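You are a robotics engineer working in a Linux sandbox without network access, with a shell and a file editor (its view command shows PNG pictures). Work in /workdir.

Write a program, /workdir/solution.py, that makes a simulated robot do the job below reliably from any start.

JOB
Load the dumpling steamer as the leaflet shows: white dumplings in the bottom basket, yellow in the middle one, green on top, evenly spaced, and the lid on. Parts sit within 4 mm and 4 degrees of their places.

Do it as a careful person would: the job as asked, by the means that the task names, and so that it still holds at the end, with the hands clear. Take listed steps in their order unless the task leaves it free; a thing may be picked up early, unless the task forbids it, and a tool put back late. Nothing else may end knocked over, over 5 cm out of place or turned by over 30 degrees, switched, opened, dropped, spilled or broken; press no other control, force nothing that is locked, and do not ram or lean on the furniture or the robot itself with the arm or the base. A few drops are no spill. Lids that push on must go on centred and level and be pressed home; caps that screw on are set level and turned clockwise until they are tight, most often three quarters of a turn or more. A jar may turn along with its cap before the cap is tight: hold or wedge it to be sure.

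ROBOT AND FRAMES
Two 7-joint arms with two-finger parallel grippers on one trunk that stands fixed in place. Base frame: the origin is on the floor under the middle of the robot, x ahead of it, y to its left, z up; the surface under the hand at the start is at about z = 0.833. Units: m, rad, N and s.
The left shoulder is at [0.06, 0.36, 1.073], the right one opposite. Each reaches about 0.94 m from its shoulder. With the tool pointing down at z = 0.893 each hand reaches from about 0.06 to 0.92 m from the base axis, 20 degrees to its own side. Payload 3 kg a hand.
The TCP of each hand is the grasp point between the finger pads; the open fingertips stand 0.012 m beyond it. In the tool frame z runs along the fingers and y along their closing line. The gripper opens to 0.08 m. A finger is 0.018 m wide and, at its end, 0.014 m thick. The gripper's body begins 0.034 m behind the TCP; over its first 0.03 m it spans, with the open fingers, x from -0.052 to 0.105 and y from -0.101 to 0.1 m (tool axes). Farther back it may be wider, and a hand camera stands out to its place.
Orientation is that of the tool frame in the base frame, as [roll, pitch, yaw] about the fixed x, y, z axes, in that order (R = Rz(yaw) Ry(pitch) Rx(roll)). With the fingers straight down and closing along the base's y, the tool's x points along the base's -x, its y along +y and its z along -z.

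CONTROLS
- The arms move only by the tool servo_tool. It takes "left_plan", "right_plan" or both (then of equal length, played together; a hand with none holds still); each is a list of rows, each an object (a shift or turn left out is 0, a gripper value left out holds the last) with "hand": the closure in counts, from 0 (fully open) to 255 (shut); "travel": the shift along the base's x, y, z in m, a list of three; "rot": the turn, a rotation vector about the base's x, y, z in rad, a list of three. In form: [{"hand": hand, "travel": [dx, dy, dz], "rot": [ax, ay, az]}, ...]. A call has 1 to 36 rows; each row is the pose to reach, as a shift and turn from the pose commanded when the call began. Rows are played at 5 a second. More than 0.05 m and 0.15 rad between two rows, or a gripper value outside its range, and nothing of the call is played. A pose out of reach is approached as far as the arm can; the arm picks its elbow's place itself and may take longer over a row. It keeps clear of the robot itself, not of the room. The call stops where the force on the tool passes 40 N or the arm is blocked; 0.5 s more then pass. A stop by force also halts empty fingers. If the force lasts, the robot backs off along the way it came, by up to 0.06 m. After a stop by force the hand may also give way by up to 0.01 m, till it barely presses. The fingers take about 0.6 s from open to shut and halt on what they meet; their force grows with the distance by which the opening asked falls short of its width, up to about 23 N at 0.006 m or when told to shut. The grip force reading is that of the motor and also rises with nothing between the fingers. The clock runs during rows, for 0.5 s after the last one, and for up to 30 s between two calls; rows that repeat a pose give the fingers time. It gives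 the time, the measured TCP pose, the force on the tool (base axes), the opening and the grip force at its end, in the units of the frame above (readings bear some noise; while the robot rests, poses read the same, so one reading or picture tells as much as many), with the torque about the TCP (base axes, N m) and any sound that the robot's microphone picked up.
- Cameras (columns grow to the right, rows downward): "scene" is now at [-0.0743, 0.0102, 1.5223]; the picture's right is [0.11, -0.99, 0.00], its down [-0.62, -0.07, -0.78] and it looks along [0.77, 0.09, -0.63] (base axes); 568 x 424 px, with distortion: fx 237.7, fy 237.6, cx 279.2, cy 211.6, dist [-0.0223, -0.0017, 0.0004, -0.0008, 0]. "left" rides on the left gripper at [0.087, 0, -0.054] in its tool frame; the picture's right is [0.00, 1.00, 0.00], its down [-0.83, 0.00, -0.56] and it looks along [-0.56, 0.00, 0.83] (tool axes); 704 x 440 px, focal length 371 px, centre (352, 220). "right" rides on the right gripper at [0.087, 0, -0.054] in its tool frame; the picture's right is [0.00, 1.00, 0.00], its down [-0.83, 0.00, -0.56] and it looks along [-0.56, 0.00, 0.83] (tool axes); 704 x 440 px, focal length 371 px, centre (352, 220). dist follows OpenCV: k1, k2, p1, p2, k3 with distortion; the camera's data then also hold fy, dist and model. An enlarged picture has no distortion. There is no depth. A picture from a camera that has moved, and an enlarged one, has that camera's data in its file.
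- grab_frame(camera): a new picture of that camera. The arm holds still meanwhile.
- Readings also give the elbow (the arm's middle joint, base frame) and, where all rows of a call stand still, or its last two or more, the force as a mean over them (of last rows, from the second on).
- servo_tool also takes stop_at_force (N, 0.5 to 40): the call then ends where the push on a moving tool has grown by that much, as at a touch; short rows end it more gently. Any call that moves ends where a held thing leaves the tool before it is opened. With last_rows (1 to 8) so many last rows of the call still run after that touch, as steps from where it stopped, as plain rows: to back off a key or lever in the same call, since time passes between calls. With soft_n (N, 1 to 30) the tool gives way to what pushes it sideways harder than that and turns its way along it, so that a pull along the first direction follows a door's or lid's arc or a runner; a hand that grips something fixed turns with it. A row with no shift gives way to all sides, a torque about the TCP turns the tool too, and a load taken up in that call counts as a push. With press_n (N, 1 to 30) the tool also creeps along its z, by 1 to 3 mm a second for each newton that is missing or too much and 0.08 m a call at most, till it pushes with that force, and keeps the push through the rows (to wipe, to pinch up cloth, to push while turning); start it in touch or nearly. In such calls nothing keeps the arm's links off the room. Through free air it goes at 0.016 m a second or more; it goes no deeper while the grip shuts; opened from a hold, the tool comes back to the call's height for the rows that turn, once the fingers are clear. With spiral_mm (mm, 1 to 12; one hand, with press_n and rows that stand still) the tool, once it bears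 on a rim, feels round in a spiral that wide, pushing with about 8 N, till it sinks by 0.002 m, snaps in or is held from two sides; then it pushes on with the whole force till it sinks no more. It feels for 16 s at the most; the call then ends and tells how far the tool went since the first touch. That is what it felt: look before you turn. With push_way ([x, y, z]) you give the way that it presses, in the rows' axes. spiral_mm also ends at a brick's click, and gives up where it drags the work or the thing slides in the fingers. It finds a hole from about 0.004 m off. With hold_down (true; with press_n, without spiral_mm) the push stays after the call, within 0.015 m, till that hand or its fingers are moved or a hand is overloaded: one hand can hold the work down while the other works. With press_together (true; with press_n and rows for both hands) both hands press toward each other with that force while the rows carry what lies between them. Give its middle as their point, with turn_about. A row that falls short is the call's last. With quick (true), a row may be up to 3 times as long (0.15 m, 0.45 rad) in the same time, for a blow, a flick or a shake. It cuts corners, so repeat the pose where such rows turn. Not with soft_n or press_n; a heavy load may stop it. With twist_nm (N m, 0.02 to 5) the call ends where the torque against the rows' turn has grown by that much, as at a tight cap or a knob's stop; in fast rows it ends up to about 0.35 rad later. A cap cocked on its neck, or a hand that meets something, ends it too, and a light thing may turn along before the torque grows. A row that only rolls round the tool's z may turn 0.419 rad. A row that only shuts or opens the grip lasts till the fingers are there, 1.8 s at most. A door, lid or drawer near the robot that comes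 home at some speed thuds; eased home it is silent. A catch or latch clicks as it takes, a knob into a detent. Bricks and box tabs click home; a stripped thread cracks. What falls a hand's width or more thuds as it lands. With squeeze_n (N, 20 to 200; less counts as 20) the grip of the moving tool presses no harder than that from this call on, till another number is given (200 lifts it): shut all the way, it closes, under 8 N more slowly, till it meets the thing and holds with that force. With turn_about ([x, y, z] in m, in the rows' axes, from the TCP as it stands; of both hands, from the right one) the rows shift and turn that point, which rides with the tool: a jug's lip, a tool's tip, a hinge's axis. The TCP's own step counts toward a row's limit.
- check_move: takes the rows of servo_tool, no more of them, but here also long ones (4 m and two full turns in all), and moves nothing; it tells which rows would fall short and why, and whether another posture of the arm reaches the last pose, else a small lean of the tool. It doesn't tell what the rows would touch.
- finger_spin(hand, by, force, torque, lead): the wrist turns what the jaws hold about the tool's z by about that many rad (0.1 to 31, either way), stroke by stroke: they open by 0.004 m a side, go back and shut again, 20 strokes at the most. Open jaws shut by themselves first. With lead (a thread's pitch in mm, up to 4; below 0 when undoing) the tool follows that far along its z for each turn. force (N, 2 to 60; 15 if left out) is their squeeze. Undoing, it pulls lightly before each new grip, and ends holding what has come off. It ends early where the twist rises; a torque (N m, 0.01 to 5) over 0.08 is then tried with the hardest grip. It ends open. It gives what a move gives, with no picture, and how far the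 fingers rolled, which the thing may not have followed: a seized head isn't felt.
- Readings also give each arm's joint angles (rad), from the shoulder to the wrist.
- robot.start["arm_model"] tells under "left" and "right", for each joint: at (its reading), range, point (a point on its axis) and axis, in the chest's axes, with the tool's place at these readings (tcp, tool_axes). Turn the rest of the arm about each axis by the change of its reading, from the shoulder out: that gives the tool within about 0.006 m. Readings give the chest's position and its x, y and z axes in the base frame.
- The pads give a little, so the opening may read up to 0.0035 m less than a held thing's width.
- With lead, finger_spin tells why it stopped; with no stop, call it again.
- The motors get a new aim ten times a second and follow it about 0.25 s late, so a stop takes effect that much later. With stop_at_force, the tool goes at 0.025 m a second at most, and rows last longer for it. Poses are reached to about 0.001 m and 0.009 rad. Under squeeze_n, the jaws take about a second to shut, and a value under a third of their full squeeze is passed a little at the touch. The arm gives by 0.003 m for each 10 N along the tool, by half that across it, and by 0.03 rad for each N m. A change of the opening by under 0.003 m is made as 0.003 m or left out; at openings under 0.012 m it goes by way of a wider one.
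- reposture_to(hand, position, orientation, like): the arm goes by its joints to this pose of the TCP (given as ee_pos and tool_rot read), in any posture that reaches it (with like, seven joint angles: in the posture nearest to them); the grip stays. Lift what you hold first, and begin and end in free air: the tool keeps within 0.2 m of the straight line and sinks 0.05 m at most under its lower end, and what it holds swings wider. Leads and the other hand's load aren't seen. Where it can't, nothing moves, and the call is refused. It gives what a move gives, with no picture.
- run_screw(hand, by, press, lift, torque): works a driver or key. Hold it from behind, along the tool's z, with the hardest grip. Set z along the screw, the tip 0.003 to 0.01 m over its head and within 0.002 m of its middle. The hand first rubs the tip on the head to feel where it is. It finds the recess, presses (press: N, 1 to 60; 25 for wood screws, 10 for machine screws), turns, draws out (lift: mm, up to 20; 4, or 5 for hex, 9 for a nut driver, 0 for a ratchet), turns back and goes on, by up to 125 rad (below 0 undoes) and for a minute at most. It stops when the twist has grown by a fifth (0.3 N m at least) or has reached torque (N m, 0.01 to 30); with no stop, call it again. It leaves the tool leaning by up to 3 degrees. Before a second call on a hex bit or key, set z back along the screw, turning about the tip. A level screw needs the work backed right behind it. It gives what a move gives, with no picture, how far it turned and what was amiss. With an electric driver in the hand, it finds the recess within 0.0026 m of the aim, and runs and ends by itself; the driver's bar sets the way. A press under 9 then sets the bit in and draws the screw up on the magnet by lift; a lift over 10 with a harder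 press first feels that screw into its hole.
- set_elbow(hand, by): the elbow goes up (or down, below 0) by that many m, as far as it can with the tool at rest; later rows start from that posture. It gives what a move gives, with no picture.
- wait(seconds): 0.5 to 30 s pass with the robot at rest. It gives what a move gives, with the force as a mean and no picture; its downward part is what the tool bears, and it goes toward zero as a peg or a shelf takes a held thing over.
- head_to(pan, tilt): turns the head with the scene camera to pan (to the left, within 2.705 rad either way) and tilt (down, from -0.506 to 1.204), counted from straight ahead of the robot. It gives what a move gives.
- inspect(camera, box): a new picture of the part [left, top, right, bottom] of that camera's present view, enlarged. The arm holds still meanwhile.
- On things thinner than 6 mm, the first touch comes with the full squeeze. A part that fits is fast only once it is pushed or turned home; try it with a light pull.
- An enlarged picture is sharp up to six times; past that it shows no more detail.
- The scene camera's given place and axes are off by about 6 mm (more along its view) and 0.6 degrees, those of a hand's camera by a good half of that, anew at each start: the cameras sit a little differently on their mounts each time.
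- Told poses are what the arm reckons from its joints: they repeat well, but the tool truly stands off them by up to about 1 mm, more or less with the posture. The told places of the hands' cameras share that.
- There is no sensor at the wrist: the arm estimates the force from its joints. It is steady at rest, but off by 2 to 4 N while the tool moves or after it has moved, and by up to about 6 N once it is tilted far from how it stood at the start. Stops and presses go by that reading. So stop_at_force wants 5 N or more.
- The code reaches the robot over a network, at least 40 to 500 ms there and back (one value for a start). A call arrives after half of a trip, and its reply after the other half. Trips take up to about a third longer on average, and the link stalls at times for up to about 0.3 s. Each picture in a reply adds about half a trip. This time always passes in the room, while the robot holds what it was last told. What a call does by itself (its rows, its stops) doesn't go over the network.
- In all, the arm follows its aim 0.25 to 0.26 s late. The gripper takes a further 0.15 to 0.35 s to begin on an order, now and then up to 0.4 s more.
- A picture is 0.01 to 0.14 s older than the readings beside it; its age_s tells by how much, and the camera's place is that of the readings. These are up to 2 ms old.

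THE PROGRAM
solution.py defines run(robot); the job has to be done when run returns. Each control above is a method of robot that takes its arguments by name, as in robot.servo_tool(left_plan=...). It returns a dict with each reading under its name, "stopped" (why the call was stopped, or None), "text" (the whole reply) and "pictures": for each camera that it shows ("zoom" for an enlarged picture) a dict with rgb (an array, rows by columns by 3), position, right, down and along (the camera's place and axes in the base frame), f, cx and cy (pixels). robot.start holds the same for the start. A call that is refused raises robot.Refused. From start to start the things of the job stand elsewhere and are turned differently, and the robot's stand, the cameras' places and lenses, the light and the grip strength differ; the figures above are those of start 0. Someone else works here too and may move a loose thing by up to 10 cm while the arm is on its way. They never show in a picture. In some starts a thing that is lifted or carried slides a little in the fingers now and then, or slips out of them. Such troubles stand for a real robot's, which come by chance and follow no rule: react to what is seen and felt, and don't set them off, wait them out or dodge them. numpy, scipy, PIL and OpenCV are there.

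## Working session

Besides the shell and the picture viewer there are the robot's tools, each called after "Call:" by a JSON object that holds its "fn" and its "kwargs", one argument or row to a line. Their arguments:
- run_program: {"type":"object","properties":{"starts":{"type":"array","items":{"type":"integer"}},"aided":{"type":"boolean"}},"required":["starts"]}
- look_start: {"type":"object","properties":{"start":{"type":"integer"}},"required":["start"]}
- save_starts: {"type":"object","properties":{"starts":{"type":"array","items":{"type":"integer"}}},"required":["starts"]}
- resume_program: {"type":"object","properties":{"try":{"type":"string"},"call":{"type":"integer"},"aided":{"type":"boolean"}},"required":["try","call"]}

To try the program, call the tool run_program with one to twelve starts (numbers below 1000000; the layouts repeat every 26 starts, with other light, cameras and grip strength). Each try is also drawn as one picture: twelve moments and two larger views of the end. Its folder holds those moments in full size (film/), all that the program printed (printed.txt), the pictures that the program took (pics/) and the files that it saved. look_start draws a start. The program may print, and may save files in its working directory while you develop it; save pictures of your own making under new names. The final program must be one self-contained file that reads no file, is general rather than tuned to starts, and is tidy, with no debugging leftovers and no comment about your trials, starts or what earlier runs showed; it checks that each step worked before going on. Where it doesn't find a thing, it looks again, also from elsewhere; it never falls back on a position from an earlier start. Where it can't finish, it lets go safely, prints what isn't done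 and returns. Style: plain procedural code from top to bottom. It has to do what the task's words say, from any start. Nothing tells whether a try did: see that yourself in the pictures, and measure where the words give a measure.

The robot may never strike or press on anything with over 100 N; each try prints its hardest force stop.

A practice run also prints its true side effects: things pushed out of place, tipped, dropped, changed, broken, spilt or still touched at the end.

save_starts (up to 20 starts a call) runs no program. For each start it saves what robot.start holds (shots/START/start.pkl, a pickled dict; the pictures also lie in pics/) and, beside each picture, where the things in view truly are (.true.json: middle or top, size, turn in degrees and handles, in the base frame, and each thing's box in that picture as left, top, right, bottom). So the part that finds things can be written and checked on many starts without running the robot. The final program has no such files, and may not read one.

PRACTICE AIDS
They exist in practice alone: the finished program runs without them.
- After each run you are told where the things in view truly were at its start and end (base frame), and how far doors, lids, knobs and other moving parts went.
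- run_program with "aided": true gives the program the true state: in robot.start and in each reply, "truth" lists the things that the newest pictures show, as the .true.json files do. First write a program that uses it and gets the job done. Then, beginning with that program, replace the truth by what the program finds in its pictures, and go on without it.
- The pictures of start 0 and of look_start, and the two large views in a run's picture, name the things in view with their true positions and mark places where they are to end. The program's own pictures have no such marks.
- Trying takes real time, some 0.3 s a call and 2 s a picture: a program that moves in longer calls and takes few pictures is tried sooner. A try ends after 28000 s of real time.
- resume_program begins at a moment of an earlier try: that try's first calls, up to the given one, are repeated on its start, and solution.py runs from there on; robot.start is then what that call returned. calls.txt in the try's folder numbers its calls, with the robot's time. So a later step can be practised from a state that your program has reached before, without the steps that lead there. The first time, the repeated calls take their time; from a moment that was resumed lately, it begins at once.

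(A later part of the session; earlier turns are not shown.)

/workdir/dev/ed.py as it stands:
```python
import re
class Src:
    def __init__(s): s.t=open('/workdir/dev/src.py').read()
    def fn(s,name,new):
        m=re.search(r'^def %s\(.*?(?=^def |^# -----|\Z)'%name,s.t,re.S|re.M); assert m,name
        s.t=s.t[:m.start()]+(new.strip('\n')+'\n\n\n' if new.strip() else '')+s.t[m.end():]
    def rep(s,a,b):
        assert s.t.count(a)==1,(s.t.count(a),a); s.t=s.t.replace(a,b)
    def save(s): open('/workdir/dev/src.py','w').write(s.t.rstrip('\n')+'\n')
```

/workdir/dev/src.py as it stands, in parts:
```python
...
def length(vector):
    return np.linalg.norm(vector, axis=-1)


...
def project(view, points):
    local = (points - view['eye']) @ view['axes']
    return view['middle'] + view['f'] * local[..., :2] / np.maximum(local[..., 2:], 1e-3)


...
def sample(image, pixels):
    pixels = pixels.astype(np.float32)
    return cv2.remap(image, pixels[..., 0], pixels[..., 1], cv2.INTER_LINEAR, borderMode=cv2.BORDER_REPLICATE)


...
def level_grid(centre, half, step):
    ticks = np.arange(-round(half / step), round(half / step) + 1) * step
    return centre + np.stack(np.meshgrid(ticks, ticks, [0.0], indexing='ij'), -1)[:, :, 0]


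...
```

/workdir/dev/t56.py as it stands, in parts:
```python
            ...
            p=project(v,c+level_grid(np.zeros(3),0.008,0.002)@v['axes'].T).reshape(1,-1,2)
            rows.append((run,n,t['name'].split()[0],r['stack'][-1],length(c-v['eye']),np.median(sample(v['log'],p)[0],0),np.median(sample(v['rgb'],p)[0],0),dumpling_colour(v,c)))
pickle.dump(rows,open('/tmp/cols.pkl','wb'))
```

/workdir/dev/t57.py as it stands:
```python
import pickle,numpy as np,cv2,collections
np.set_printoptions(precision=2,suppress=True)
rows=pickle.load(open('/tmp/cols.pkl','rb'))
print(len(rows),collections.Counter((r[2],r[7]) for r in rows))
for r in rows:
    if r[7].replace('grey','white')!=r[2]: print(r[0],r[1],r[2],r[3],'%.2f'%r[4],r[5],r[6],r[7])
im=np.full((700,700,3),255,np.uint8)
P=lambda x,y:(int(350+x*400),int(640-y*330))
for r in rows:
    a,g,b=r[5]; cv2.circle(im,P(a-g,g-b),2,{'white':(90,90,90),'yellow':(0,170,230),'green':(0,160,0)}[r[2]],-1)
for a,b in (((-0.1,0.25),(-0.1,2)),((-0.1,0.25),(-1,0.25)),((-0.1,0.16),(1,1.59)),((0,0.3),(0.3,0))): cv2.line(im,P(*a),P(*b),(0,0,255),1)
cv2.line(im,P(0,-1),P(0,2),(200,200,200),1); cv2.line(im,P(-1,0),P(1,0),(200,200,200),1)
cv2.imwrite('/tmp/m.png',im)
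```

View /tmp/m.png

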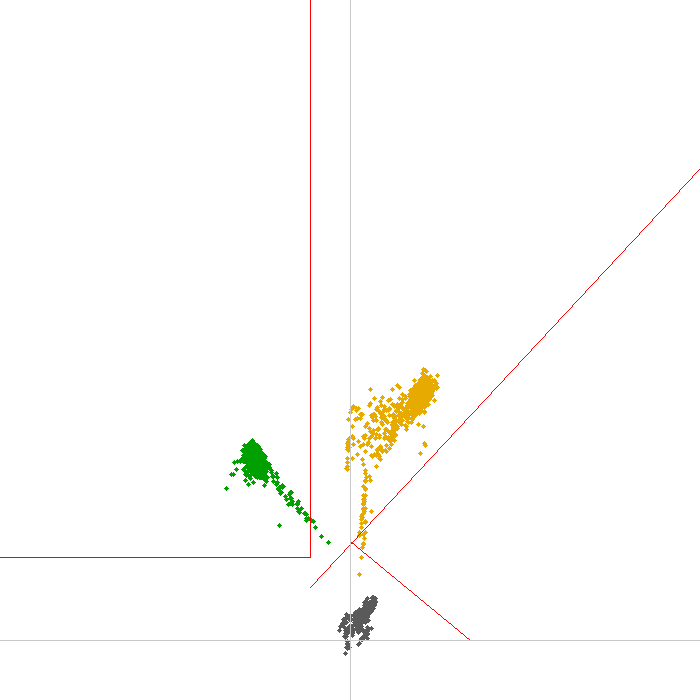

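```bash
cd /workdir && export OMP_NUM_THREADS=1 OPENBLAS_NUM_THREADS=1 && cat > /tmp/e.py <<'E'
import sys; sys.path.insert(0,'/workdir/dev')
from ed import Src
s=Src()
s.rep("""def colour_of(view, points):
    r, g, b = np.median(sample(view['log'], project(view, points).reshape(1, -1, 2))[0], 0)
""","""def colour_values(view, points):
    \"\"\"The logarithms of red, green and blue at some points, leaving out the overexposed ones as far as possible.\"\"\"
    pixels = project(view, points).reshape(1, -1, 2)
    rgb = sample(view['rgb'], pixels)[0]
    sound = (rgb.max(-1) < 248) | (rgb.sum(-1) <= np.quantile(rgb.sum(-1), 0.2))
    return np.median(sample(view['log'], pixels)[0][sound], 0)


def colour_of(view, points):
    r, g, b = colour_values(view, points)
""")
s.fn('dumpling_colour','''
def dumpling_colour(view, centre):
    disc = level_grid(np.zeros(3), 0.014, 0.002)
    return colour_of(view, centre + disc[length(disc) < 0.0145] @ view['axes'].T)
''')
s.save()
E
python /tmp/e.py; sed -i "s/np.median(sample(v\['log'\],p)\[0\],0)/colour_values(v,c+(lambda d:d[length(d)<0.0145])(level_grid(np.zeros(3),0.014,0.002))@v['axes'].T)/" dev/t56.py; python dev/t56.py 024 025 032 && python dev/t57.py | head; ls shots | tr '\n' ' '
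```

```text
3290 Counter({('green', 'green'): 1433, ('yellow', 'yellow'): 1098, ('white', 'white'): 741, ('white', 'grey'): 18})
0 1 10 11 12 13 14 15 16 17 18 19 2 20 21 22 23 24 25 3 4 5 6 7 8 9 
```

Call:
{"fn": "save_starts", "kwargs": {
  "starts": [100,101,102,103,104,105,106,107,108,109,110,111,112,113,114,115,116,117,118,119]
}}

```text
shots/100: start.pkl, pics/000_scene.true.json, pics/000_right.true.json, pics/000_left.true.json
shots/101: start.pkl, pics/000_scene.true.json, pics/000_right.true.json, pics/000_left.true.json
shots/102: start.pkl, pics/000_scene.true.json, pics/000_right.true.json, pics/000_left.true.json
shots/103: start.pkl, pics/000_scene.true.json, pics/000_right.true.json, pics/000_left.true.json
shots/104: start.pkl, pics/000_scene.true.json, pics/000_right.true.json, pics/000_left.true.json
shots/105: start.pkl, pics/000_scene.true.json, pics/000_right.true.json, pics/000_left.true.json
shots/106: start.pkl, pics/000_scene.true.json, pics/000_right.true.json, pics/000_left.true.json
shots/107: start.pkl, pics/000_scene.true.json, pics/000_right.true.json, pics/000_left.true.json
shots/108: start.pkl, pics/000_scene.true.json, pics/000_right.true.json, pics/000_left.true.json
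shots/109: start.pkl, pics/000_scene.true.json, pics/000_right.true.json, pics/000_left.true.json
shots/110: start.pkl, pics/000_scene.true.json, pics/000_right.true.json, pics/000_left.true.json
shots/111: start.pkl, pics/000_scene.true.json, pics/000_right.true.json, pics/000_left.true.json
shots/112: start.pkl, pics/000_scene.true.json, pics/000_right.true.json, pics/000_left.true.json
shots/113: start.pkl, pics/000_scene.true.json, pics/000_right.true.json, pics/000_left.true.json
shots/114: start.pkl, pics/000_scene.true.json, pics/000_right.true.json, pics/000_left.true.json
shots/115: start.pkl, pics/000_scene.true.json, pics/000_right.true.json, pics/000_left.true.json
shots/116: start.pkl, pics/000_scene.true.json, pics/000_right.true.json, pics/000_left.true.json
shots/117: start.pkl, pics/000_scene.true.json, pics/000_right.true.json, pics/000_left.true.json
shots/118: start.pkl, pics/000_scene.true.json, pics/000_right.true.json, pics/000_left.true.json
shots/119: start.pkl, pics/000_scene.true.json, pics/000_right.true.json, pics/000_left.true.json
```

Call:
{"fn": "save_starts", "kwargs": {
  "starts": [120,121,122,123,124,125,126,127,128,129,130,131,132,133,134,135,136,137,138,139]
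}}

```text
shots/120: start.pkl, pics/000_scene.true.json, pics/000_right.true.json, pics/000_left.true.json
shots/121: start.pkl, pics/000_scene.true.json, pics/000_right.true.json, pics/000_left.true.json
shots/122: start.pkl, pics/000_scene.true.json, pics/000_right.true.json, pics/000_left.true.json
shots/123: start.pkl, pics/000_scene.true.json, pics/000_right.true.json, pics/000_left.true.json
shots/124: start.pkl, pics/000_scene.true.json, pics/000_right.true.json, pics/000_left.true.json
shots/125: start.pkl, pics/000_scene.true.json, pics/000_right.true.json, pics/000_left.true.json
shots/126: start.pkl, pics/000_scene.true.json, pics/000_right.true.json, pics/000_left.true.json
shots/127: start.pkl, pics/000_scene.true.json, pics/000_right.true.json, pics/000_left.true.json
shots/128: start.pkl, pics/000_scene.true.json, pics/000_right.true.json, pics/000_left.true.json
shots/129: start.pkl, pics/000_scene.true.json, pics/000_right.true.json, pics/000_left.true.json
shots/130: start.pkl, pics/000_scene.true.json, pics/000_right.true.json, pics/000_left.true.json
shots/131: start.pkl, pics/000_scene.true.json, pics/000_right.true.json, pics/000_left.true.json
shots/132: start.pkl, pics/000_scene.true.json, pics/000_right.true.json, pics/000_left.true.json
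shots/133: start.pkl, pics/000_scene.true.json, pics/000_right.true.json, pics/000_left.true.json
shots/134: start.pkl, pics/000_scene.true.json, pics/000_right.true.json, pics/000_left.true.json
shots/135: start.pkl, pics/000_scene.true.json, pics/000_right.true.json, pics/000_left.true.json
shots/136: start.pkl, pics/000_scene.true.json, pics/000_right.true.json, pics/000_left.true.json
shots/137: start.pkl, pics/000_scene.true.json, pics/000_right.true.json, pics/000_left.true.json
shots/138: start.pkl, pics/000_scene.true.json, pics/000_right.true.json, pics/000_left.true.json
shots/139: start.pkl, pics/000_scene.true.json, pics/000_right.true.json, pics/000_left.true.json
```

Call:
{"fn": "save_starts", "kwargs": {
  "starts": [140,141,142,143,144,145,146,147,148,149,150,151,152,153,154,155,156,157,158,159]
}}

```text
shots/140: start.pkl, pics/000_scene.true.json, pics/000_right.true.json, pics/000_left.true.json
shots/141: start.pkl, pics/000_scene.true.json, pics/000_right.true.json, pics/000_left.true.json
shots/142: start.pkl, pics/000_scene.true.json, pics/000_right.true.json, pics/000_left.true.json
shots/143: start.pkl, pics/000_scene.true.json, pics/000_right.true.json, pics/000_left.true.json
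shots/144: start.pkl, pics/000_scene.true.json, pics/000_right.true.json, pics/000_left.true.json
shots/145: start.pkl, pics/000_scene.true.json, pics/000_right.true.json, pics/000_left.true.json
shots/146: start.pkl, pics/000_scene.true.json, pics/000_right.true.json, pics/000_left.true.json
shots/147: start.pkl, pics/000_scene.true.json, pics/000_right.true.json, pics/000_left.true.json
shots/148: start.pkl, pics/000_scene.true.json, pics/000_right.true.json, pics/000_left.true.json
shots/149: start.pkl, pics/000_scene.true.json, pics/000_right.true.json, pics/000_left.true.json
shots/150: start.pkl, pics/000_scene.true.json, pics/000_right.true.json, pics/000_left.true.json
shots/151: start.pkl, pics/000_scene.true.json, pics/000_right.true.json, pics/000_left.true.json
shots/152: start.pkl, pics/000_scene.true.json, pics/000_right.true.json, pics/000_left.true.json
shots/153: start.pkl, pics/000_scene.true.json, pics/000_right.true.json, pics/000_left.true.json
shots/154: start.pkl, pics/000_scene.true.json, pics/000_right.true.json, pics/000_left.true.json
shots/155: start.pkl, pics/000_scene.true.json, pics/000_right.true.json, pics/000_left.true.json
shots/156: start.pkl, pics/000_scene.true.json, pics/000_right.true.json, pics/000_left.true.json
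shots/157: start.pkl, pics/000_scene.true.json, pics/000_right.true.json, pics/000_left.true.json
shots/158: start.pkl, pics/000_scene.true.json, pics/000_right.true.json, pics/000_left.true.json
shots/159: start.pkl, pics/000_scene.true.json, pics/000_right.true.json, pics/000_left.true.json
```

View /tmp/m.png

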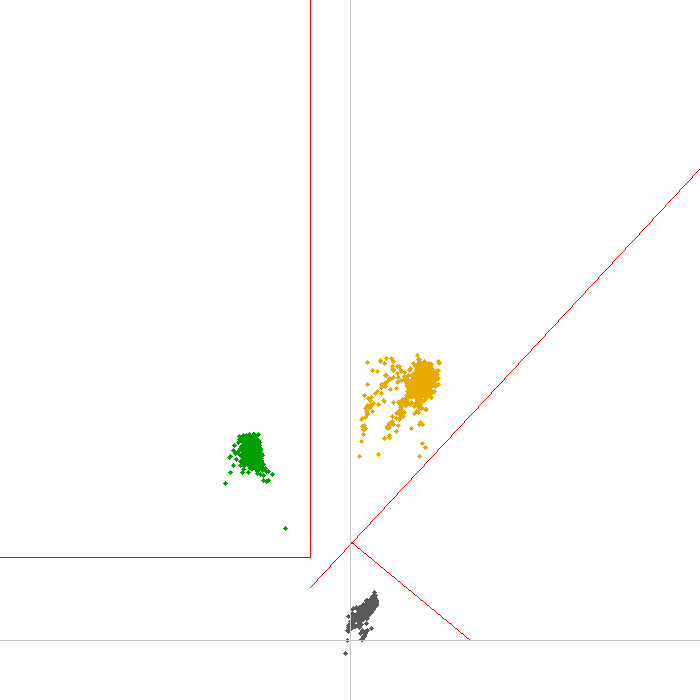

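```bash
cd /workdir; wc -l dev/src.py; cat dev/mk.sh; sed -n 1,330p dev/src.py
```

```text
1249 dev/src.py
#!/bin/bash
cd /workdir
{ cat dev/src.py; echo; echo "_LOUD='calibrate level_camera find_pot survey look_closely look_at_stack stack_part carry_part fill_basket carry_dumpling park put_back'"
echo "_RESULT='plan_part plan_dumpling held_part sight_ring sight_basket sight_dumpling grip_gently holding lower seated find_handles find_lie'"; cat dev/wrap.py; cat "$@" </dev/null; } > solution.py
python -m py_compile solution.py && echo made
"""Loads the dumpling steamer as its leaflet shows.

On the pot go, in this order: a basket, three white dumplings, a basket, three yellow ones, a basket,
three green ones, and the lid. The hand cameras find each thing by fitting its known shape to the edges
in the picture. Each step is looked at afterwards and done again if it is not right.

A thing is a dict with its kind, centre and axis. The centre is the middle of the top rim of a pot,
basket or lid, and the middle of the widest ring (the waist) of a dumpling. Units: m, rad, N.
"""
import cv2
import numpy as np
from scipy.ndimage import gaussian_filter1d, maximum_filter
from scipy.optimize import least_squares, linear_sum_assignment
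from scipy.spatial.transform import Rotation

UP = np.array([0.0, 0.0, 1.0])
TABLE = 0.833
NORMALS = np.array([(np.cos(angle), np.sin(angle)) for angle in np.radians(np.arange(0, 360, 6))])

# The leaflet: the layers from below, and the dumplings' places, counted from the pot's handles.
COLOURS = ('white', 'yellow', 'green')
PLACE_ANGLES = np.radians([90, 210, 330])
PLACE_RADIUS = 0.034

# The parts. Outlines are lists of (radius, height over the centre).
HEIGHT = {'pot': 0.070, 'basket': 0.056, 'lid': 0.025}
RIM = {'pot': [(0.0663, 0.0), (0.0718, 0.0)],
       'basket': [(0.0664, 0.0), (0.0722, -0.0003)],
       'lid': [(0.0665, 0.0), (0.0721, -0.0028)]}
LOWER_EDGE = [(0.0722, -0.0487)]
FOOT = 0.007
FLOOR = 0.045
KNOB = 0.012
HOVER = 0.002
GRAIN_FOLD = {'basket': 2, 'lid': 4}
DUMPLING = [(0.015, -0.009), (0.0178, -0.0068), (0.0191, 0.0), (0.0186, 0.004), (0.0162, 0.0098),
            (0.01, 0.0152), (0.005, 0.019)]
WAIST = 0.009
LYING_WAIST = 0.018
LYING_TILTS = np.radians([87, 140, 179])
BOARD_HALF = 0.095
BOARD_THICKNESS = 0.008

# The robot.
SIDE = {'left': 1, 'right': -1}
SHOULDER = {'left': np.array([0.06, 0.36, 1.073]), 'right': np.array([0.06, -0.36, 1.073])}
ARM_LENGTH = 0.713
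HAND_LENGTH = 0.2073
WRIST_OFFSET = 0.088
PAD_CORNER = np.array([0.0072, 0.0105, -0.0038])
CAMERA = np.array([0.0866, 0.0, -0.0536])
CAMERA_TILT = 0.597
PARK_JOINTS = [-0.5, -0.35, 0.0, 2.2, 0.0, 1.3, -0.55]
SLIDE = 0.024
OPEN = {'dumpling': 0.046, 'release': 0.041, 'touch': 0.0376, 'basket': 0.030, 'lid': 0.042}

# The grips that the planner chooses from; a depth is how far beyond the TCP the pads meet the waist.
YAWS = np.radians(np.arange(-180, 180, 5))
TILTS = np.radians([-44, -36, -29, -24, -20, -17, -14, -11, -8, -4, 0, 4, 8, 11, 14, 17, 22, 28])
DEPTHS = np.array([0.006, 0.0075, 0.009, 0.0105])
RIGHTING_TILTS = np.radians(np.arange(-56, 36, 7))


# ---------------------------------------------------------------- geometry

def turn(vector):
    vector = np.asarray(vector, float)
    return Rotation.from_rotvec(vector.reshape(-1, 3)).as_matrix().reshape(vector.shape + (3,))


def length(vector):
    return np.linalg.norm(vector, axis=-1)


def wrap(angle, period=2 * np.pi):
    return (angle + period / 2) % period - period / 2


def spokes(angles):
    return np.stack([np.cos(angles), np.sin(angles), 0 * angles], -1)


def circle(count):
    return spokes(np.linspace(0, 2 * np.pi, count, endpoint=False))


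def leaning(axis):
    """The rotation that takes the vertical to axis by the shortest way."""
    hinge = np.cross(UP, axis)
    size = length(hinge)[..., None] + 1e-9
    return turn(hinge / size * np.arctan2(size, axis[..., 2:]))


def tool(yaw, tilt=0.0):
    """Fingers down, the camera looking towards yaw; a positive tilt points the fingers that way too."""
    return turn(np.multiply.outer(yaw, UP)) @ turn(np.multiply.outer(np.pi - tilt, [0, 1, 0]))


def apart(a, b):
    return length((a - b)[..., :2])


# ---------------------------------------------------------------- pictures

def make_view(picture, mount):
    """A picture with its camera's corrected place and the slopes of its brightness and colour."""
    axes = np.column_stack([picture['right'], picture['down'], picture['along']])
    rgb = picture['rgb'].astype(np.float32)
    smooth = cv2.GaussianBlur(rgb, (0, 0), 0.8)
    log = np.log(smooth + 12)
    neutral = (smooth.max(-1) < 245) & (smooth.min(-1) > 70) & (np.ptp(log, axis=-1) < 0.3)
    detail = smooth @ np.float32([[0.58, 2, 1], [0.58, 0, -2], [0.58, -2, 1]])
    detail[..., 1:] = cv2.GaussianBlur(detail[..., 1:], (0, 0), 0.8)
    detail -= 0.7 * cv2.GaussianBlur(detail, (0, 0), 3.5)
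    level = 8 * (cv2.GaussianBlur(rgb.mean(-1), (0, 0), 10)[..., None] + 12)
    return {'eye': picture['position'] + axes @ mount[:3], 'axes': axes @ turn(mount[3:]), 'f': picture['f'],
            'middle': np.array([picture['cx'], picture['cy']]) - 0.5, 'rgb': rgb,
            'log': log - np.median(log[neutral] if neutral.any() else log[-1], 0),
            'du': cv2.Sobel(detail, cv2.CV_32F, 1, 0) / level, 'dv': cv2.Sobel(detail, cv2.CV_32F, 0, 1) / level}


def project(view, points):
    local = (points - view['eye']) @ view['axes']
    return view['middle'] + view['f'] * local[..., :2] / np.maximum(local[..., 2:], 1e-3)


def on_plane(view, pixels, point, normal=UP):
    flat = (pixels - view['middle']) / view['f']
    ray = np.concatenate([flat, np.ones_like(flat[..., :1])], -1) @ view['axes'].T
    return view['eye'] + ray * (((point - view['eye']) @ normal) / (ray @ normal))[..., None]


def sample(image, pixels):
    pixels = pixels.astype(np.float32)
    return cv2.remap(image, pixels[..., 0], pixels[..., 1], cv2.INTER_LINEAR, borderMode=cv2.BORDER_REPLICATE)


def in_picture(view, pixels, margin=2):
    return np.all((pixels > margin) & (pixels < np.array(view['rgb'].shape[1::-1]) - 1 - margin), -1)


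def level_grid(centre, half, step):
    ticks = np.arange(-round(half / step), round(half / step) + 1) * step
    return centre + np.stack(np.meshgrid(ticks, ticks, [0.0], indexing='ij'), -1)[:, :, 0]


def edge_directions(view, grid, faint=0.03):
    """The edge direction at each point of a level grid, as exp(2i angle), fading where the edge is faint."""
    pixels = project(view, grid)
    flat = cv2.GaussianBlur(sample(view['log'], pixels), (0, 0), 0.7)
    slope = (cv2.Sobel(flat, cv2.CV_32F, 0, 1) + 1j * cv2.Sobel(flat, cv2.CV_32F, 1, 0)) / 8
    return (slope ** 2).sum(-1) / ((abs(slope) ** 2).sum(-1) + faint ** 2) * in_picture(view, pixels)


def slope(view, pixels, ways):
    """How fast brightness and colour change at these pixels, in these directions."""
    change = sample(view['du'], pixels) * ways[..., :1] + sample(view['dv'], pixels) * ways[..., 1:]
    return length(change) * in_picture(view, pixels)


def edge_strength(view, points, tangents):
    pixels = project(view, points)
    along = project(view, points + 1e-4 * tangents) - pixels
    return slope(view, pixels, along[..., ::-1] * [1, -1] / (length(along)[..., None] + 1e-12))


def peaks(grid, score, least, spacing):
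    chosen = (score == maximum_filter(score, spacing)) & (score > least)
    return grid[chosen][np.argsort(-score[chosen])]


def colour_values(view, points):
    """The logarithms of red, green and blue at some points, leaving out the overexposed ones as far as possible."""
    pixels = project(view, points).reshape(1, -1, 2)
    rgb = sample(view['rgb'], pixels)[0]
    sound = (rgb.max(-1) < 248) | (rgb.sum(-1) <= np.quantile(rgb.sum(-1), 0.2))
    return np.median(sample(view['log'], pixels)[0][sound], 0)


def colour_of(view, points):
    r, g, b = colour_values(view, points)
    if r - g < -0.1 and g - b > 0.25:
        return 'green'
    if (g - b) - 1.3 * (r - g) > 0.29 and g > -0.6:
        return 'yellow'
    if r - b > 0.3:
        return 'bamboo'
    return 'white' if g > 0.25 or (g > -0.35 and r - b > 0.05) else 'grey'


def find_mount(view, position, rotation, opening):
    """How the camera is shifted and rolled on its mount, from the seams between pads and fingers; or None."""
    run = np.linspace(0.0015, 0.013, 14)[:, None]
    seams = PAD_CORNER + [0, opening / 2, 0] + np.array([run * [0, 0, 1], run * [-1, 0, 0]])
    seams = position + np.concatenate([seams, seams * [1, -1, 1]]) @ rotation.T
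    local = (seams - view['eye']) @ view['axes']
    along = project(view, seams[:, -1]) - project(view, seams[:, 0])
    outward = along[:, ::-1] * [1, -1] / length(along)[:, None]
    outward = np.repeat(outward * np.sign(outward[:, :1] * local[:, :1, 0]), len(run), 0)
    mount = np.zeros(6)
    for spacing, count, blur in ((0.0012, 14, 3.0), (0.0004, 5, 1.5), (0.0001, 5, 1.0)):
        ticks = np.arange(-count, count + 1) * spacing
        rolls = [0] if count > 5 else np.arange(-3, 4) * spacing * 8
        trials = mount + np.stack(np.meshgrid(ticks, ticks, ticks, [0], [0], rolls), -1).reshape(-1, 6)
        moved = (local.reshape(-1, 3) - trials[:, None, :3]) @ turn(trials[:, 3:])
        pixels = view['middle'] + view['f'] * moved[..., :2] / moved[..., 2:]
        grey = cv2.GaussianBlur(view['rgb'].mean(-1) / 255, (0, 0), blur)
        step = sample(grey, pixels + blur * outward) - sample(grey, pixels - blur * outward)
        contrast = np.sqrt(step.clip(0).reshape(len(trials), 4, -1).mean(-1)).mean(-1)
        mount = trials[contrast.argmax()]
    return mount if contrast.max() > 0.3 else None


# ---------------------------------------------------------------- pot, baskets, lid and board in a picture

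def fit_ring(view, kind, centre, slack, held=False):
    """Fits a rim to the edges near it. slack: how far (x, y, z, lean about x, lean about y) may be off."""
    start = pose = np.r_[centre, 0.0, 0.0]
    groups, count = [RIM[kind]] + [LOWER_EDGE] * (held and kind == 'basket'), 300 if held else 120
    for width in (0.004, 0.0025, 0.0015):
        frame = turn(np.r_[pose[3:], 0])
        out, axis = circle(count) @ frame.T, frame[:, 2]
        shifts = np.linspace(-width, width, 61)
        seen = []
        for group in groups:
            edges = [pose[:3] + height * axis + out[:, None] * (radius + shifts)[:, None] for radius, height in group]
            power = np.mean([np.sqrt(edge_strength(view, edge, np.cross(axis, out)[:, None])) for edge in edges], 0)
            best = power.argmax(1)
            good = (best > 0) & (best < len(shifts) - 1) & (power.max(1) > 0.11)
            if group is LOWER_EDGE:
                good &= out @ (view['eye'] - pose[:3]) > 0.078
            seen.append([project(view, edge[good, best[good]]) for edge in edges])
        if len(seen[0][0]) < 15:
            return {'kind': kind, 'centre': centre, 'axis': UP, 'support': 0.0}

        def misses(trial):
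            axis = turn(np.r_[trial[3:], 0])[:, 2]
            gaps = []
            for group, pixels in zip(groups, seen):
                middles = [trial[:3] + height * axis for _, height in group]
                gaps.append(np.mean([length(on_plane(view, p, m, axis) - m) - radius
                                     for p, m, (radius, _) in zip(pixels, middles, group)], 0))
            gaps = np.concatenate(gaps) / 0.0005
            return np.r_[gaps / np.sqrt(1 + gaps ** 2), (trial - start) / slack]
        fit = least_squares(misses, pose, x_scale=0.001, max_nfev=30)
        pose = fit.x
    return {'kind': kind, 'centre': pose[:3], 'axis': turn(np.r_[pose[3:], 0])[:, 2],
            'support': np.sum(abs(fit.fun[:-5]) < 0.77) / count}


def plainness(view, ring):
    """How plainly all the edges of a held ring show where a fit has put them: 0 to 1."""
    out, product = circle(300) @ leaning(ring['axis']).T, 1.0
    for radius, height in RIM[ring['kind']] + LOWER_EDGE * (ring['kind'] == 'basket'):
        points = ring['centre'] + radius * out + height * ring['axis']
        power = edge_strength(view, points[None], np.cross(ring['axis'], out))[0] ** 2
        seen = (power > 0) & ((height > -0.02) | (out @ (view['eye'] - ring['centre']) > 0.078))
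        product *= np.sum((power / (power + 0.04 ** 2))[seen]) / (seen.sum() + 1)
    return product


def find_grain(view, kind, centre):
    """The direction of a basket's slats or a lid's weave, and how plain it is."""
    basket = kind == 'basket'
    grid = level_grid(centre - basket * FLOOR * UP, 0.06, 0.0006)
    radius = apart(grid, centre)
    through = apart(on_plane(view, project(view, grid), centre), centre)
    seen = (radius < 0.054) & (through < 0.06) & (basket | (radius > 0.025))
    edges = edge_directions(view, grid, 0.02)[seen]
    votes = -edges if basket else edges ** 2
    angles = np.angle(votes.sum()) / GRAIN_FOLD[kind] + np.linspace(-0.1, 0.1, 51)
    weights = (-edges * np.exp(-2j * angles[25])).real
    rows = ((grid[seen] - centre) @ spokes(angles + np.pi / 2).T / 0.0002 + 300).astype(int)
    sharpness = [np.sum(gaussian_filter1d(np.bincount(row, weights - weights.sum() / (len(weights) + 1), 600), 2.5) ** 2)
                 for row in rows.T]
    return angles[np.argmax(sharpness)], abs(votes.sum()) / (abs(votes).sum() + 50)


def kind_of_ring(view, centre):
    """Tells the steel pot from bamboo by its colour, and a basket from the lid by its slats."""
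    if colour_of(view, centre + 0.055 * circle(40)) in ('white', 'grey'):
        return 'pot'
    return 'basket' if find_grain(view, 'basket', centre)[1] > 0.36 else 'lid'


def find_rings(view, kind, centre, half, lean=1e-4):
    """All rims at about the height of centre and within half of it, the plainest first."""
    step = 0.0015
    grid = level_grid(centre, half + 0.075, step)
    edges = edge_directions(view, grid)
    spot = level_grid(np.zeros(3), 0.075, step) @ [1, 1j, 0]
    band = np.exp(2j * np.angle(spot)) * (abs(abs(spot) - 0.069) < 0.0045)
    score = sum(cv2.filter2D(part(edges), -1, part(band), borderType=cv2.BORDER_CONSTANT)
                for part in (np.real, np.imag)) / abs(band).sum()
    rings = []
    for guess in peaks(grid, score * (abs(grid - centre).max(-1) < half), 0.3, 15)[:8]:
        ring = fit_ring(view, kind, guess, [0.02, 0.02, 0.005, lean, lean])
        if ring['support'] > 0.4 and abs(ring['centre'][2] - centre[2]) < 0.009:
            rings.append({**ring, 'grain': find_grain(view, kind, ring['centre'])[0] if kind in GRAIN_FOLD else None})
    return sorted(rings, key=lambda ring: -ring['support'])


def find_handles(view, pot):
    """The direction of the pot's handles."""
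    corners = np.array([(0.073, 0.0203), (0.087, 0.0185), (0.0915, 0.013), (0.0915, -0.013), (0.087, -0.0185),
                        (0.073, -0.0203)]) @ [1, 1j]
    along = np.repeat(np.diff(corners)[::2], 10)
    wire = np.repeat(corners[::2], 10) + along * np.tile(np.linspace(0, 1, 10), 3)
    wire = wire + 1j * along / abs(along) * np.linspace(-0.003, 0.003, 7)[:, None]
    angles = np.radians(np.arange(-90, 270, 0.25))
    points, tangents = [np.exp(1j * angles)[:, None] * flat.ravel() for flat in (wire, along + 0 * wire)]
    power = edge_strength(view, pot['centre'] + np.dstack([points.real, points.imag, 0 * points.real - 0.019]),
                          np.dstack([tangents.real, tangents.imag, 0 * tangents.real]) / abs(tangents)[..., None])
    score = (power / (power + 0.04)).mean(1).reshape(2, -1).sum(0)
    return angles[score.argmax()]


def find_board(view, near):
    """The square board within 0.15 m of a point, as its centre and direction; or None."""
    step = 0.002
    grid = level_grid(np.r_[near[:2], TABLE + BOARD_THICKNESS], 0.3, step)
    edges = edge_directions(view, grid)
    spot = level_grid(np.zeros(3), 0.15, step) @ [1, 1j, 0]
    best, board = 0.6, None
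    for angle in np.radians(np.arange(0, 90, 1.5)):
        local = spot * np.exp(-1j * angle)
        inside = BOARD_HALF - np.maximum(abs(local.real), abs(local.imag))
        sides = np.sign(abs(local.real) - abs(local.imag)) * (abs(inside) < 0.003)
        score = cv2.filter2D((edges * np.exp(-2j * angle)).real, -1, sides / abs(sides).sum(),
                             borderType=cv2.BORDER_CONSTANT) * (apart(grid, near) < 0.15)
```

```bash
cd /workdir; sed -n 330,690p dev/src.py
```

```text
                             borderType=cv2.BORDER_CONSTANT) * (apart(grid, near) < 0.15)
        if score.max() > best:
            best, board = score.max(), {'centre': grid.reshape(-1, 3)[score.argmax()], 'angle': angle}
    return board


# ---------------------------------------------------------------- dumplings in a picture

def dumpling_body(axis):
    return np.concatenate([radius * circle(60) + height * UP for radius, height in DUMPLING]) @ leaning(axis).T


def outline_of(view, points):
    """The outermost of some points in each of 60 directions of the picture."""
    return points[(project(view, points) @ NORMALS.T).argmax(0)]


def agreement(view, outlines):
    """How plainly the picture's edges run along each of some outlines: about 0 by chance, 1 at best."""
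    pixels = project(view, outlines)
    across, along = (slope(view, pixels, way) ** 2 for way in (NORMALS, np.roll(NORMALS, 15, 0)))
    return np.mean((across - along) / (across + along + 0.016 ** 2), 1)


def fit_outline(views, centre, axis, slack):
    """Fits a dumpling's outline to the edges in one or more views; gives its centre and the first view's agreement."""
    start, body = centre, dumpling_body(axis)
    for width in (0.004, 0.002, 0.0012):
        seen = []
        for view in views:
            scale = view['f'] / ((centre - view['eye']) @ view['axes'][:, 2])
            outline = outline_of(view, centre + body) - centre
            shifts = np.linspace(-1, 1, 41) * max(width * scale, 2)
            pixels = project(view, centre + outline)[:, None] + NORMALS[:, None] * shifts[:, None]
            power = slope(view, pixels, NORMALS[:, None])
            best = power.argmax(1)
            good = (best > 0) & (best < len(shifts) - 1) & (power.max(1) > 0.012)
            seen.append((view, outline[good], pixels[good, best[good]], NORMALS[good] / scale))

        def misses(trial):
            gaps = np.concatenate([((project(view, trial + outline) - pixels) * normal).sum(1)
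                                   for view, outline, pixels, normal in seen]) / 0.0006
            return np.r_[gaps / np.sqrt(1 + gaps ** 2), (trial - start) / slack]
        centre = least_squares(misses, centre, x_scale=0.001, max_nfev=30).x
    return centre, agreement(views[0], outline_of(views[0], centre + body)[None])[0]


def find_crown(view, middle):
    """The axis round which the picture looks most like a flat crown with pleats that run away from it."""
    best = (view['eye'] - middle) / length(view['eye'] - middle)
    for spacing, half in ((0.06, 1.32), (0.015, 0.06)):
        leans = level_grid(np.zeros(3), half, spacing).reshape(-1, 3)
        axes = turn(leans[length(leans) < 1.35])[:, :, 2] @ leaning(best).T
        out = circle(36) @ leaning(axes).transpose(0, 2, 1)
        round_about, downhill = np.cross(axes[:, None], out), out - 0.6 * axes[:, None]

        def edges(radius, height, tangents):
            power = edge_strength(view, middle + radius * out + height * axes[:, None], tangents)
            return (power / (power + 0.02)).mean(1)
        score = np.maximum(edges(0.005, 0.0162, round_about), edges(0.0055, 0.0156, round_about))
        score -= (edges(0.0025, 0.0165, round_about) + edges(0.0025, 0.0165, out)) / 2
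        for radius, height in ((0.008, 0.013), (0.0105, 0.0115)):
            score += (edges(radius, height, downhill) - edges(radius, height, round_about)) / 2
        best = axes[score.argmax()]
    return best, score.max()


def find_lie(views, near, floor):
    """Whether a dumpling stands or has toppled, by its outline in views from several sides: agreement, centre, axis."""
    shifts, fits = level_grid(np.zeros(3), 0.0091, 0.0007), []
    for axis in [UP] + [np.sin(tilt) * way + np.cos(tilt) * UP for tilt in LYING_TILTS for way in circle(48)]:
        centre = on_plane(views[0], project(views[0], near), (floor + (WAIST if axis is UP else LYING_WAIST)) * UP)
        body, score = centre + dumpling_body(axis), 0
        for view in views:
            fit = agreement(view, outline_of(view, body) + shifts.reshape(-1, 1, 3)).reshape(shifts.shape[:2])
            score += (0.9 * maximum_filter(fit, 3) + 0.1 * fit) / len(views)
        fits.append((score.max(), centre + shifts.reshape(-1, 3)[score.argmax()], axis))
    return max(fits, key=lambda fit: fit[0])


def dumpling_colour(view, centre):
    disc = level_grid(np.zeros(3), 0.014, 0.002)
    return colour_of(view, centre + disc[length(disc) < 0.0145] @ view['axes'].T)


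def find_dumplings(view, centre, half, height_slack=0.006, least=0.5):
    """All dumplings whose waist is at about the height of centre and within half of it."""
    step = 0.0015 if half > 0.2 else 0.001
    grid = level_grid(centre + 0.003 * UP, half + 0.03, step)
    edges = edge_directions(view, grid)
    edges = cv2.GaussianBlur(np.dstack([edges.real, edges.imag]), (0, 0), 0.0007 / step)
    away = (grid - view['eye']) @ [1, 1j, 0] / (view['eye'][2] - centre[2])
    long, wide = np.hypot(0.0185, 0.0135 * abs(away)) / step, 0.0185 / step
    away /= abs(away) + 1e-9
    index = np.tensordot([1, 1j], np.indices(away.shape), 1)
    score = 0
    for cos, sin, _ in circle(24):
        spot = index + away * (long * cos + 1j * wide * sin)
        normal = away * (cos / long + 1j * sin / wide)
        score += (sample(edges, np.dstack([spot.imag, spot.real])) @ [1, 1j] * (abs(normal) / normal) ** 2).real / 24
    dumplings = []
    for guess in peaks(grid, score * in_picture(view, project(view, grid), 12), least, int(0.03 / step)):
        colour = dumpling_colour(view, guess)
        if colour != 'bamboo':
            waist, support = fit_outline([view], guess - 0.003 * UP, UP, [0.01, 0.01, height_slack])
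            if support > {'white': 0.55, 'grey': 0.72}.get(colour, 0.45):
                dumplings.append({'kind': colour.replace('grey', 'white'), 'centre': waist, 'axis': UP, 'support': support})
    return dumplings


# ---------------------------------------------------------------- reach and clearance

def pose(job, hand):
    readings = job['readings']
    return np.array(readings[hand + '_ee_pos']), Rotation.from_euler('xyz', readings[hand + '_tool_rot']).as_matrix()


def wrist(hand, position, rotation):
    """The place of the wrist joint, from the shoulder."""
    fingers = rotation[..., 2]
    behind = position - HAND_LENGTH * fingers - SHOULDER[hand]
    across = behind - (behind * fingers).sum(-1, keepdims=True) * fingers
    return behind - WRIST_OFFSET * across / length(across)[..., None]


def bearing(hand, position):
    return np.angle((position - SHOULDER[hand]) @ [1, 1j, 0])


def wrist_turn(hand, position, rotation):
    """How far the last joint is from the middle of its range."""
    yaw = np.arctan2(-rotation[..., 0, 1], rotation[..., 1, 1])
    return wrap(yaw - bearing(hand, position) + SIDE[hand] * np.pi / 4)


def reach_to_spare(hand, position, rotation):
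    spare = ARM_LENGTH - length(wrist(hand, position, rotation))
    return np.where(abs(wrist_turn(hand, position, rotation)) < 2.55, spare, -1.0)


def pull_in(hand, position, rotation):
    """The position, drawn level towards the shoulder as far as it is out of reach."""
    for _ in range(4):
        excess = (length(wrist(hand, position, rotation)) - ARM_LENGTH).clip(0)
        position = position - excess[..., None] * spokes(bearing(hand, position))
    return position


def hand_points(opening):
    """Points of the hand in the tool frame, each with a radius round it."""
    points = [(x, side * (opening / 2 + np.interp(z, [-0.022, -0.004], [0.026, 0.0145])), z, 0)
              for side in (-1, 1) for z in (0.012, 0.004, -0.004, -0.01, -0.016, -0.022, -0.028, -0.034)
              for x in np.array([-1, 0, 1]) * np.interp(z, [-0.022, 0.004, 0.012], [0.0105, 0.009, 0.008])]
    points += [(x, side * (opening / 2 + y), 0.012, 0) for side in (-1, 1) for x in (-0.008, 0.008) for y in (0, 0.005, 0.01)]
    points += [(x, y, -0.034, 0) for x in (-0.022, 0.022) for y in np.linspace(-0.104, 0.104, 31)]
    points += [(x, y, z, 0) for x in (-0.033, 0.033) for y in np.linspace(-0.104, 0.104, 11) for z in (-0.05, -0.1)]
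    points += [(x, y, -0.044, 0) for x in np.linspace(-0.052, -0.028, 5) for y in (-0.017, 0.017)]
    points += [(x, y, np.interp(x, [0.071, 0.096, 0.109], [-0.0635, -0.049, -0.07]), 0)
               for x in np.r_[np.linspace(0.04, 0.096, 10), 0.103, 0.109] for y in (-0.0125, 0.0125)]
    points += [(0, 0, z, 0.055) for z in (-0.14, -0.18, -0.22)]
    return np.array(points)


def obstacles(job, skip):
    """What stands on the table, as upright tubes: x, y, inner radius, outer radius, top."""
    tubes = []
    for thing in job['things'] + job['inside'] + job['stack'][-1:]:
        x, y, z = thing['centre']
        if thing is skip:
            continue
        if thing['kind'] in COLOURS:
            tubes.append((x, y, -1, 0.019, z + 0.019))
        elif thing['kind'] == 'lid':
            tubes += [(x, y, -1, 0.073, z), (x, y, -1, 0.012, z + 0.018)]
        else:
            tubes += [(x, y, 0.066, 0.073, z), (x, y, -1, 0.07, z - FLOOR - 0.002)]
    for pot in job['stack'][:1]:
        tubes += [(*(pot['centre'] + side * 0.075 * spokes(job['handles']))[:2], -1, 0.025, TABLE + 0.055)
                  for side in (-1, 1)]
    return tubes


def inside_board(job, points):
    """How far points lie within the board's outline; below zero outside it."""
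    if job['board'] is None:
        return np.full(points.shape[:-1], -1.0)
    local = (points - job['board']['centre']) @ turn(job['board']['angle'] * UP)
    return BOARD_HALF - abs(local[..., :2]).max(-1)


def surface(job, points):
    """The height of the table or the board at these places."""
    return TABLE + BOARD_THICKNESS * (inside_board(job, points) > 0)


def clearance(job, hand, positions, rotations, opening, target=None):
    """The least distance from hand, forearm and load to anything but the target, for each of many poses.

    With a target, the hand also keeps out of the unknown space behind it and behind the pot.
    """
    local = np.vstack([hand_points(opening)] + ([job['load']['ball']] if job['load'] else []))
    joint = SHOULDER[hand] + wrist(hand, positions, rotations)
    forearm = joint[:, None] - np.array([0, 0.08, 0.16, 0.24])[:, None] * spokes(bearing(hand, joint))[:, None]
    points = np.concatenate([positions[:, None] + local[:, :3] @ rotations.transpose(0, 2, 1), forearm], 1)
    points, radii = points.astype(np.float32), np.r_[local[:, 3], [0.07] * 4].astype(np.float32)
    bottoms = points[..., 2] - radii
    lowest = bottoms.min(0)
    low = lowest < TABLE + 0.05
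    above_board = np.maximum(bottoms[:, low] - TABLE - BOARD_THICKNESS + 0.003, -inside_board(job, points[:, low]) - 0.002)
    least = np.minimum(bottoms.min(1) - TABLE + 0.003, above_board.min(1, initial=1))
    for x, y, inner, outer, top in obstacles(job, target):
        low = lowest < top + 0.03
        if low.any() and apart(positions, np.array([x, y, 0])).min() < (0.22 if top < TABLE + 0.08 else 0.6):
            radius = np.hypot(points[:, low, 0] - x, points[:, low, 1] - y)
            beside = np.maximum(radius - outer, inner - radius) - radii[low]
            least = np.minimum(least, np.maximum(beside, bottoms[:, low] - top).min(1))
    if target is not None:
        back = max([target['centre'][0] + 0.085] + [pot['centre'][0] + 0.17 for pot in job['stack'][:1]])
        least = np.minimum(least, back - (points[..., 0] + radii).max(1))
    return least


def merit(job, hand, positions, rotations, opening, target, room):
    """How good poses are: their clearance up to room, and some reach to spare; -inf where they can't be used."""
    spare = reach_to_spare(hand, positions, rotations)
    usable = spare > 0
    free = np.full(spare.shape, -1.0)
    for rise in (0.0, 0.02, 0.045):
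        if usable.any():
            raised = pull_in(hand, positions[usable] + rise * UP, rotations[usable])
            gap = clearance(job, hand, raised, rotations[usable], opening, target)
            free[usable] = gap if rise == 0 else np.minimum(gap, free[usable])
            usable &= (free > 0.0008) & (spare < 0.02)
    twist = abs(wrist_turn(hand, positions, rotations) - SIDE[hand] * np.pi / 4)
    return np.where(free > 0.0008, free.clip(0, room) - room + 0.15 * (spare.clip(0, 0.02) - 0.02) - 0.0001 * twist, -np.inf)


# ---------------------------------------------------------------- moving

def leg(hand, start, end, step):
    """Poses from start to end, all within reach, with the last joint turning the way that its range allows."""
    (p0, r0), (p1, r1) = start, end
    swing = wrist_turn(hand, p1, r1) + bearing(hand, p1) - wrist_turn(hand, p0, r0) - bearing(hand, p0)
    rest = Rotation.from_matrix(turn(-swing * UP) @ r1 @ r0.T).as_rotvec()
    for count in range(int(max(length(p1 - p0) / step, np.hypot(swing, length(rest)) / 0.11)) + 1, 500):
        shares = np.arange(1, count + 1)[:, None] / count
        rotations = turn(shares * swing * UP) @ turn(shares * rest) @ r0
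        positions = pull_in(hand, p0 + shares * (p1 - p0), rotations)
        if length(np.diff(positions, axis=0, prepend=[p0])).max() < 0.048:
            break
    return positions, rotations


def holding(job, hand):
    """Whether the load is still there: a basket or lid keeps the fingers apart, a dumpling is seen between them."""
    load, (here, facing) = job['load'], pose(job, hand)
    if load['kind'] not in COLOURS:
        return job['readings'][hand + '_opening'] > 0.0025
    view, centre = look(job, hand), here + facing @ load['centre']
    return (colour_of(view, centre + 0.012 * circle(24) @ view['axes'].T) == load['kind']
            or any(fit_outline([view], centre - sag * UP, facing @ load['axis'], 0.003)[1] > 0.37 for sag in (0.0, 0.006)))


def move(job, hand, position, rotation, step=0.03, **options):
    """One straight move, taken up again where a false alarm about the load cut it short. True if it got there."""
    for _ in range(8):
        here, facing = pose(job, hand)
        positions, rotations = leg(hand, (here, facing), (position, rotation), step)
        rows = [{'travel': (p - here).tolist(), 'rot': Rotation.from_matrix(r @ facing.T).as_rotvec().tolist()}
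                for p, r in zip(positions[:26], rotations)]
        try:
            job['readings'] = job['robot'].servo_tool(**{hand + '_plan': rows}, **options)
        except job['robot'].Refused:
            return False
        stopped = job['readings']['stopped'] or ''
        if 'held thing' in stopped:
            if job['load'] and not holding(job, hand):
                return False
        elif stopped or len(rows) == len(positions):
            break
    here, facing = pose(job, hand)
    return length(here - positions[-1]) < 0.005 and length(Rotation.from_matrix(facing @ rotation.T).as_rotvec()) < 0.05


def route(job, hand, position, rotation):
    """Up, across at the lowest height that clears everything, and down."""
    start = pose(job, hand)
    for height in np.arange(max(start[0][2], position[2]), max(start[0][2], position[2], 1.24) + 0.01, 0.015):
        rise, across = [(pull_in(hand, np.r_[p[:2], height], r), r) for p, r in (start, (position, rotation))]
        if clearance(job, hand, *leg(hand, rise, across, 0.015), job['readings'][hand + '_opening']).min() > 0.018:
            break
    step = 0.02 if job['load'] else 0.04
    corners = [corner for corner, end in ((rise, start[0]), (across, position)) if height > end[2] + 0.003]
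    return all(move(job, hand, *stop, step) for stop in corners + [(position, rotation)])


def twisted(job, hand):
    """Whether the first and third joints have wound up against each other, which would run them into their limits."""
    joints = job['readings'][hand + '_joint angles']
    return abs(joints[0]) > 1.2 or abs(joints[2]) > 0.9


def park(job, hand):
    """Takes a hand out of the way and untwists its arm; True if it is out of the way."""
    position = np.array([0.44, SIDE[hand] * 0.6, 1.17])
    arrived = route(job, hand, position, tool(0.0))
    clear = pose(job, hand)[0][2] > max(tube[4] for tube in obstacles(job, None) + [[TABLE] * 5]) + 0.08
    if clear and (twisted(job, hand) or not arrived):
        try:
            job['readings'] = job['robot'].reposture_to(hand=hand, position=position.tolist(),
                                                        orientation=[np.pi, 0.0, np.pi], like=PARK_JOINTS)
        except job['robot'].Refused:
            pass
    if length(pose(job, hand)[0] - position) < 0.05:
        job['busy'].discard(hand)
    return hand not in job['busy']


def travel(job, hand, position, rotation):
    """Takes a hand to a pose, once the other hand has made way; True if it got there."""
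    if not all(park(job, other) for other in job['busy'] - {hand}):
        return False
    if twisted(job, hand) and not job['load']:
        park(job, hand)
    job['busy'].add(hand)
    return route(job, hand, position, rotation)


def lower(job, hand, position, rotation):
    """Goes level to above a pose and feels its way down to it; gives the height that it stopped short by."""
    if move(job, hand, np.r_[position[:2], min(pose(job, hand)[0][2], position[2] + 0.05)], rotation, 0.01):
        for _ in range(3):
            before = pose(job, hand)[0][2]
            move(job, hand, position, rotation, 0.005, stop_at_force=6)
            height = pose(job, hand)[0][2]
            if height - position[2] < 0.004 or before - height < 0.0015:
                break
    return pose(job, hand)[0][2] - position[2]


def lift(job, hand, height):
    here, facing = pose(job, hand)
    return move(job, hand, here + height * UP, facing, 0.01)


def set_opening(job, hand, width):
    job['readings'] = job['robot'].servo_tool(**{hand + '_plan': [{'hand': 255 * (1 - width / 0.08)}]})
    return job['readings'][hand + '_opening']


def let_go(job, hand, width):
    set_opening(job, hand, width)
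    job['load'] = None
    lift(job, hand, 0.05)


def put_back(job, hand, origin, width):
    """Sets the load down where it was taken from; if it seems lost, the fingers open just above that place."""
    if travel(job, hand, origin[0] + 0.05 * UP, origin[1]) and holding(job, hand):
        lower(job, hand, origin[0] - 0.001 * UP, origin[1])
    let_go(job, hand, width)
```

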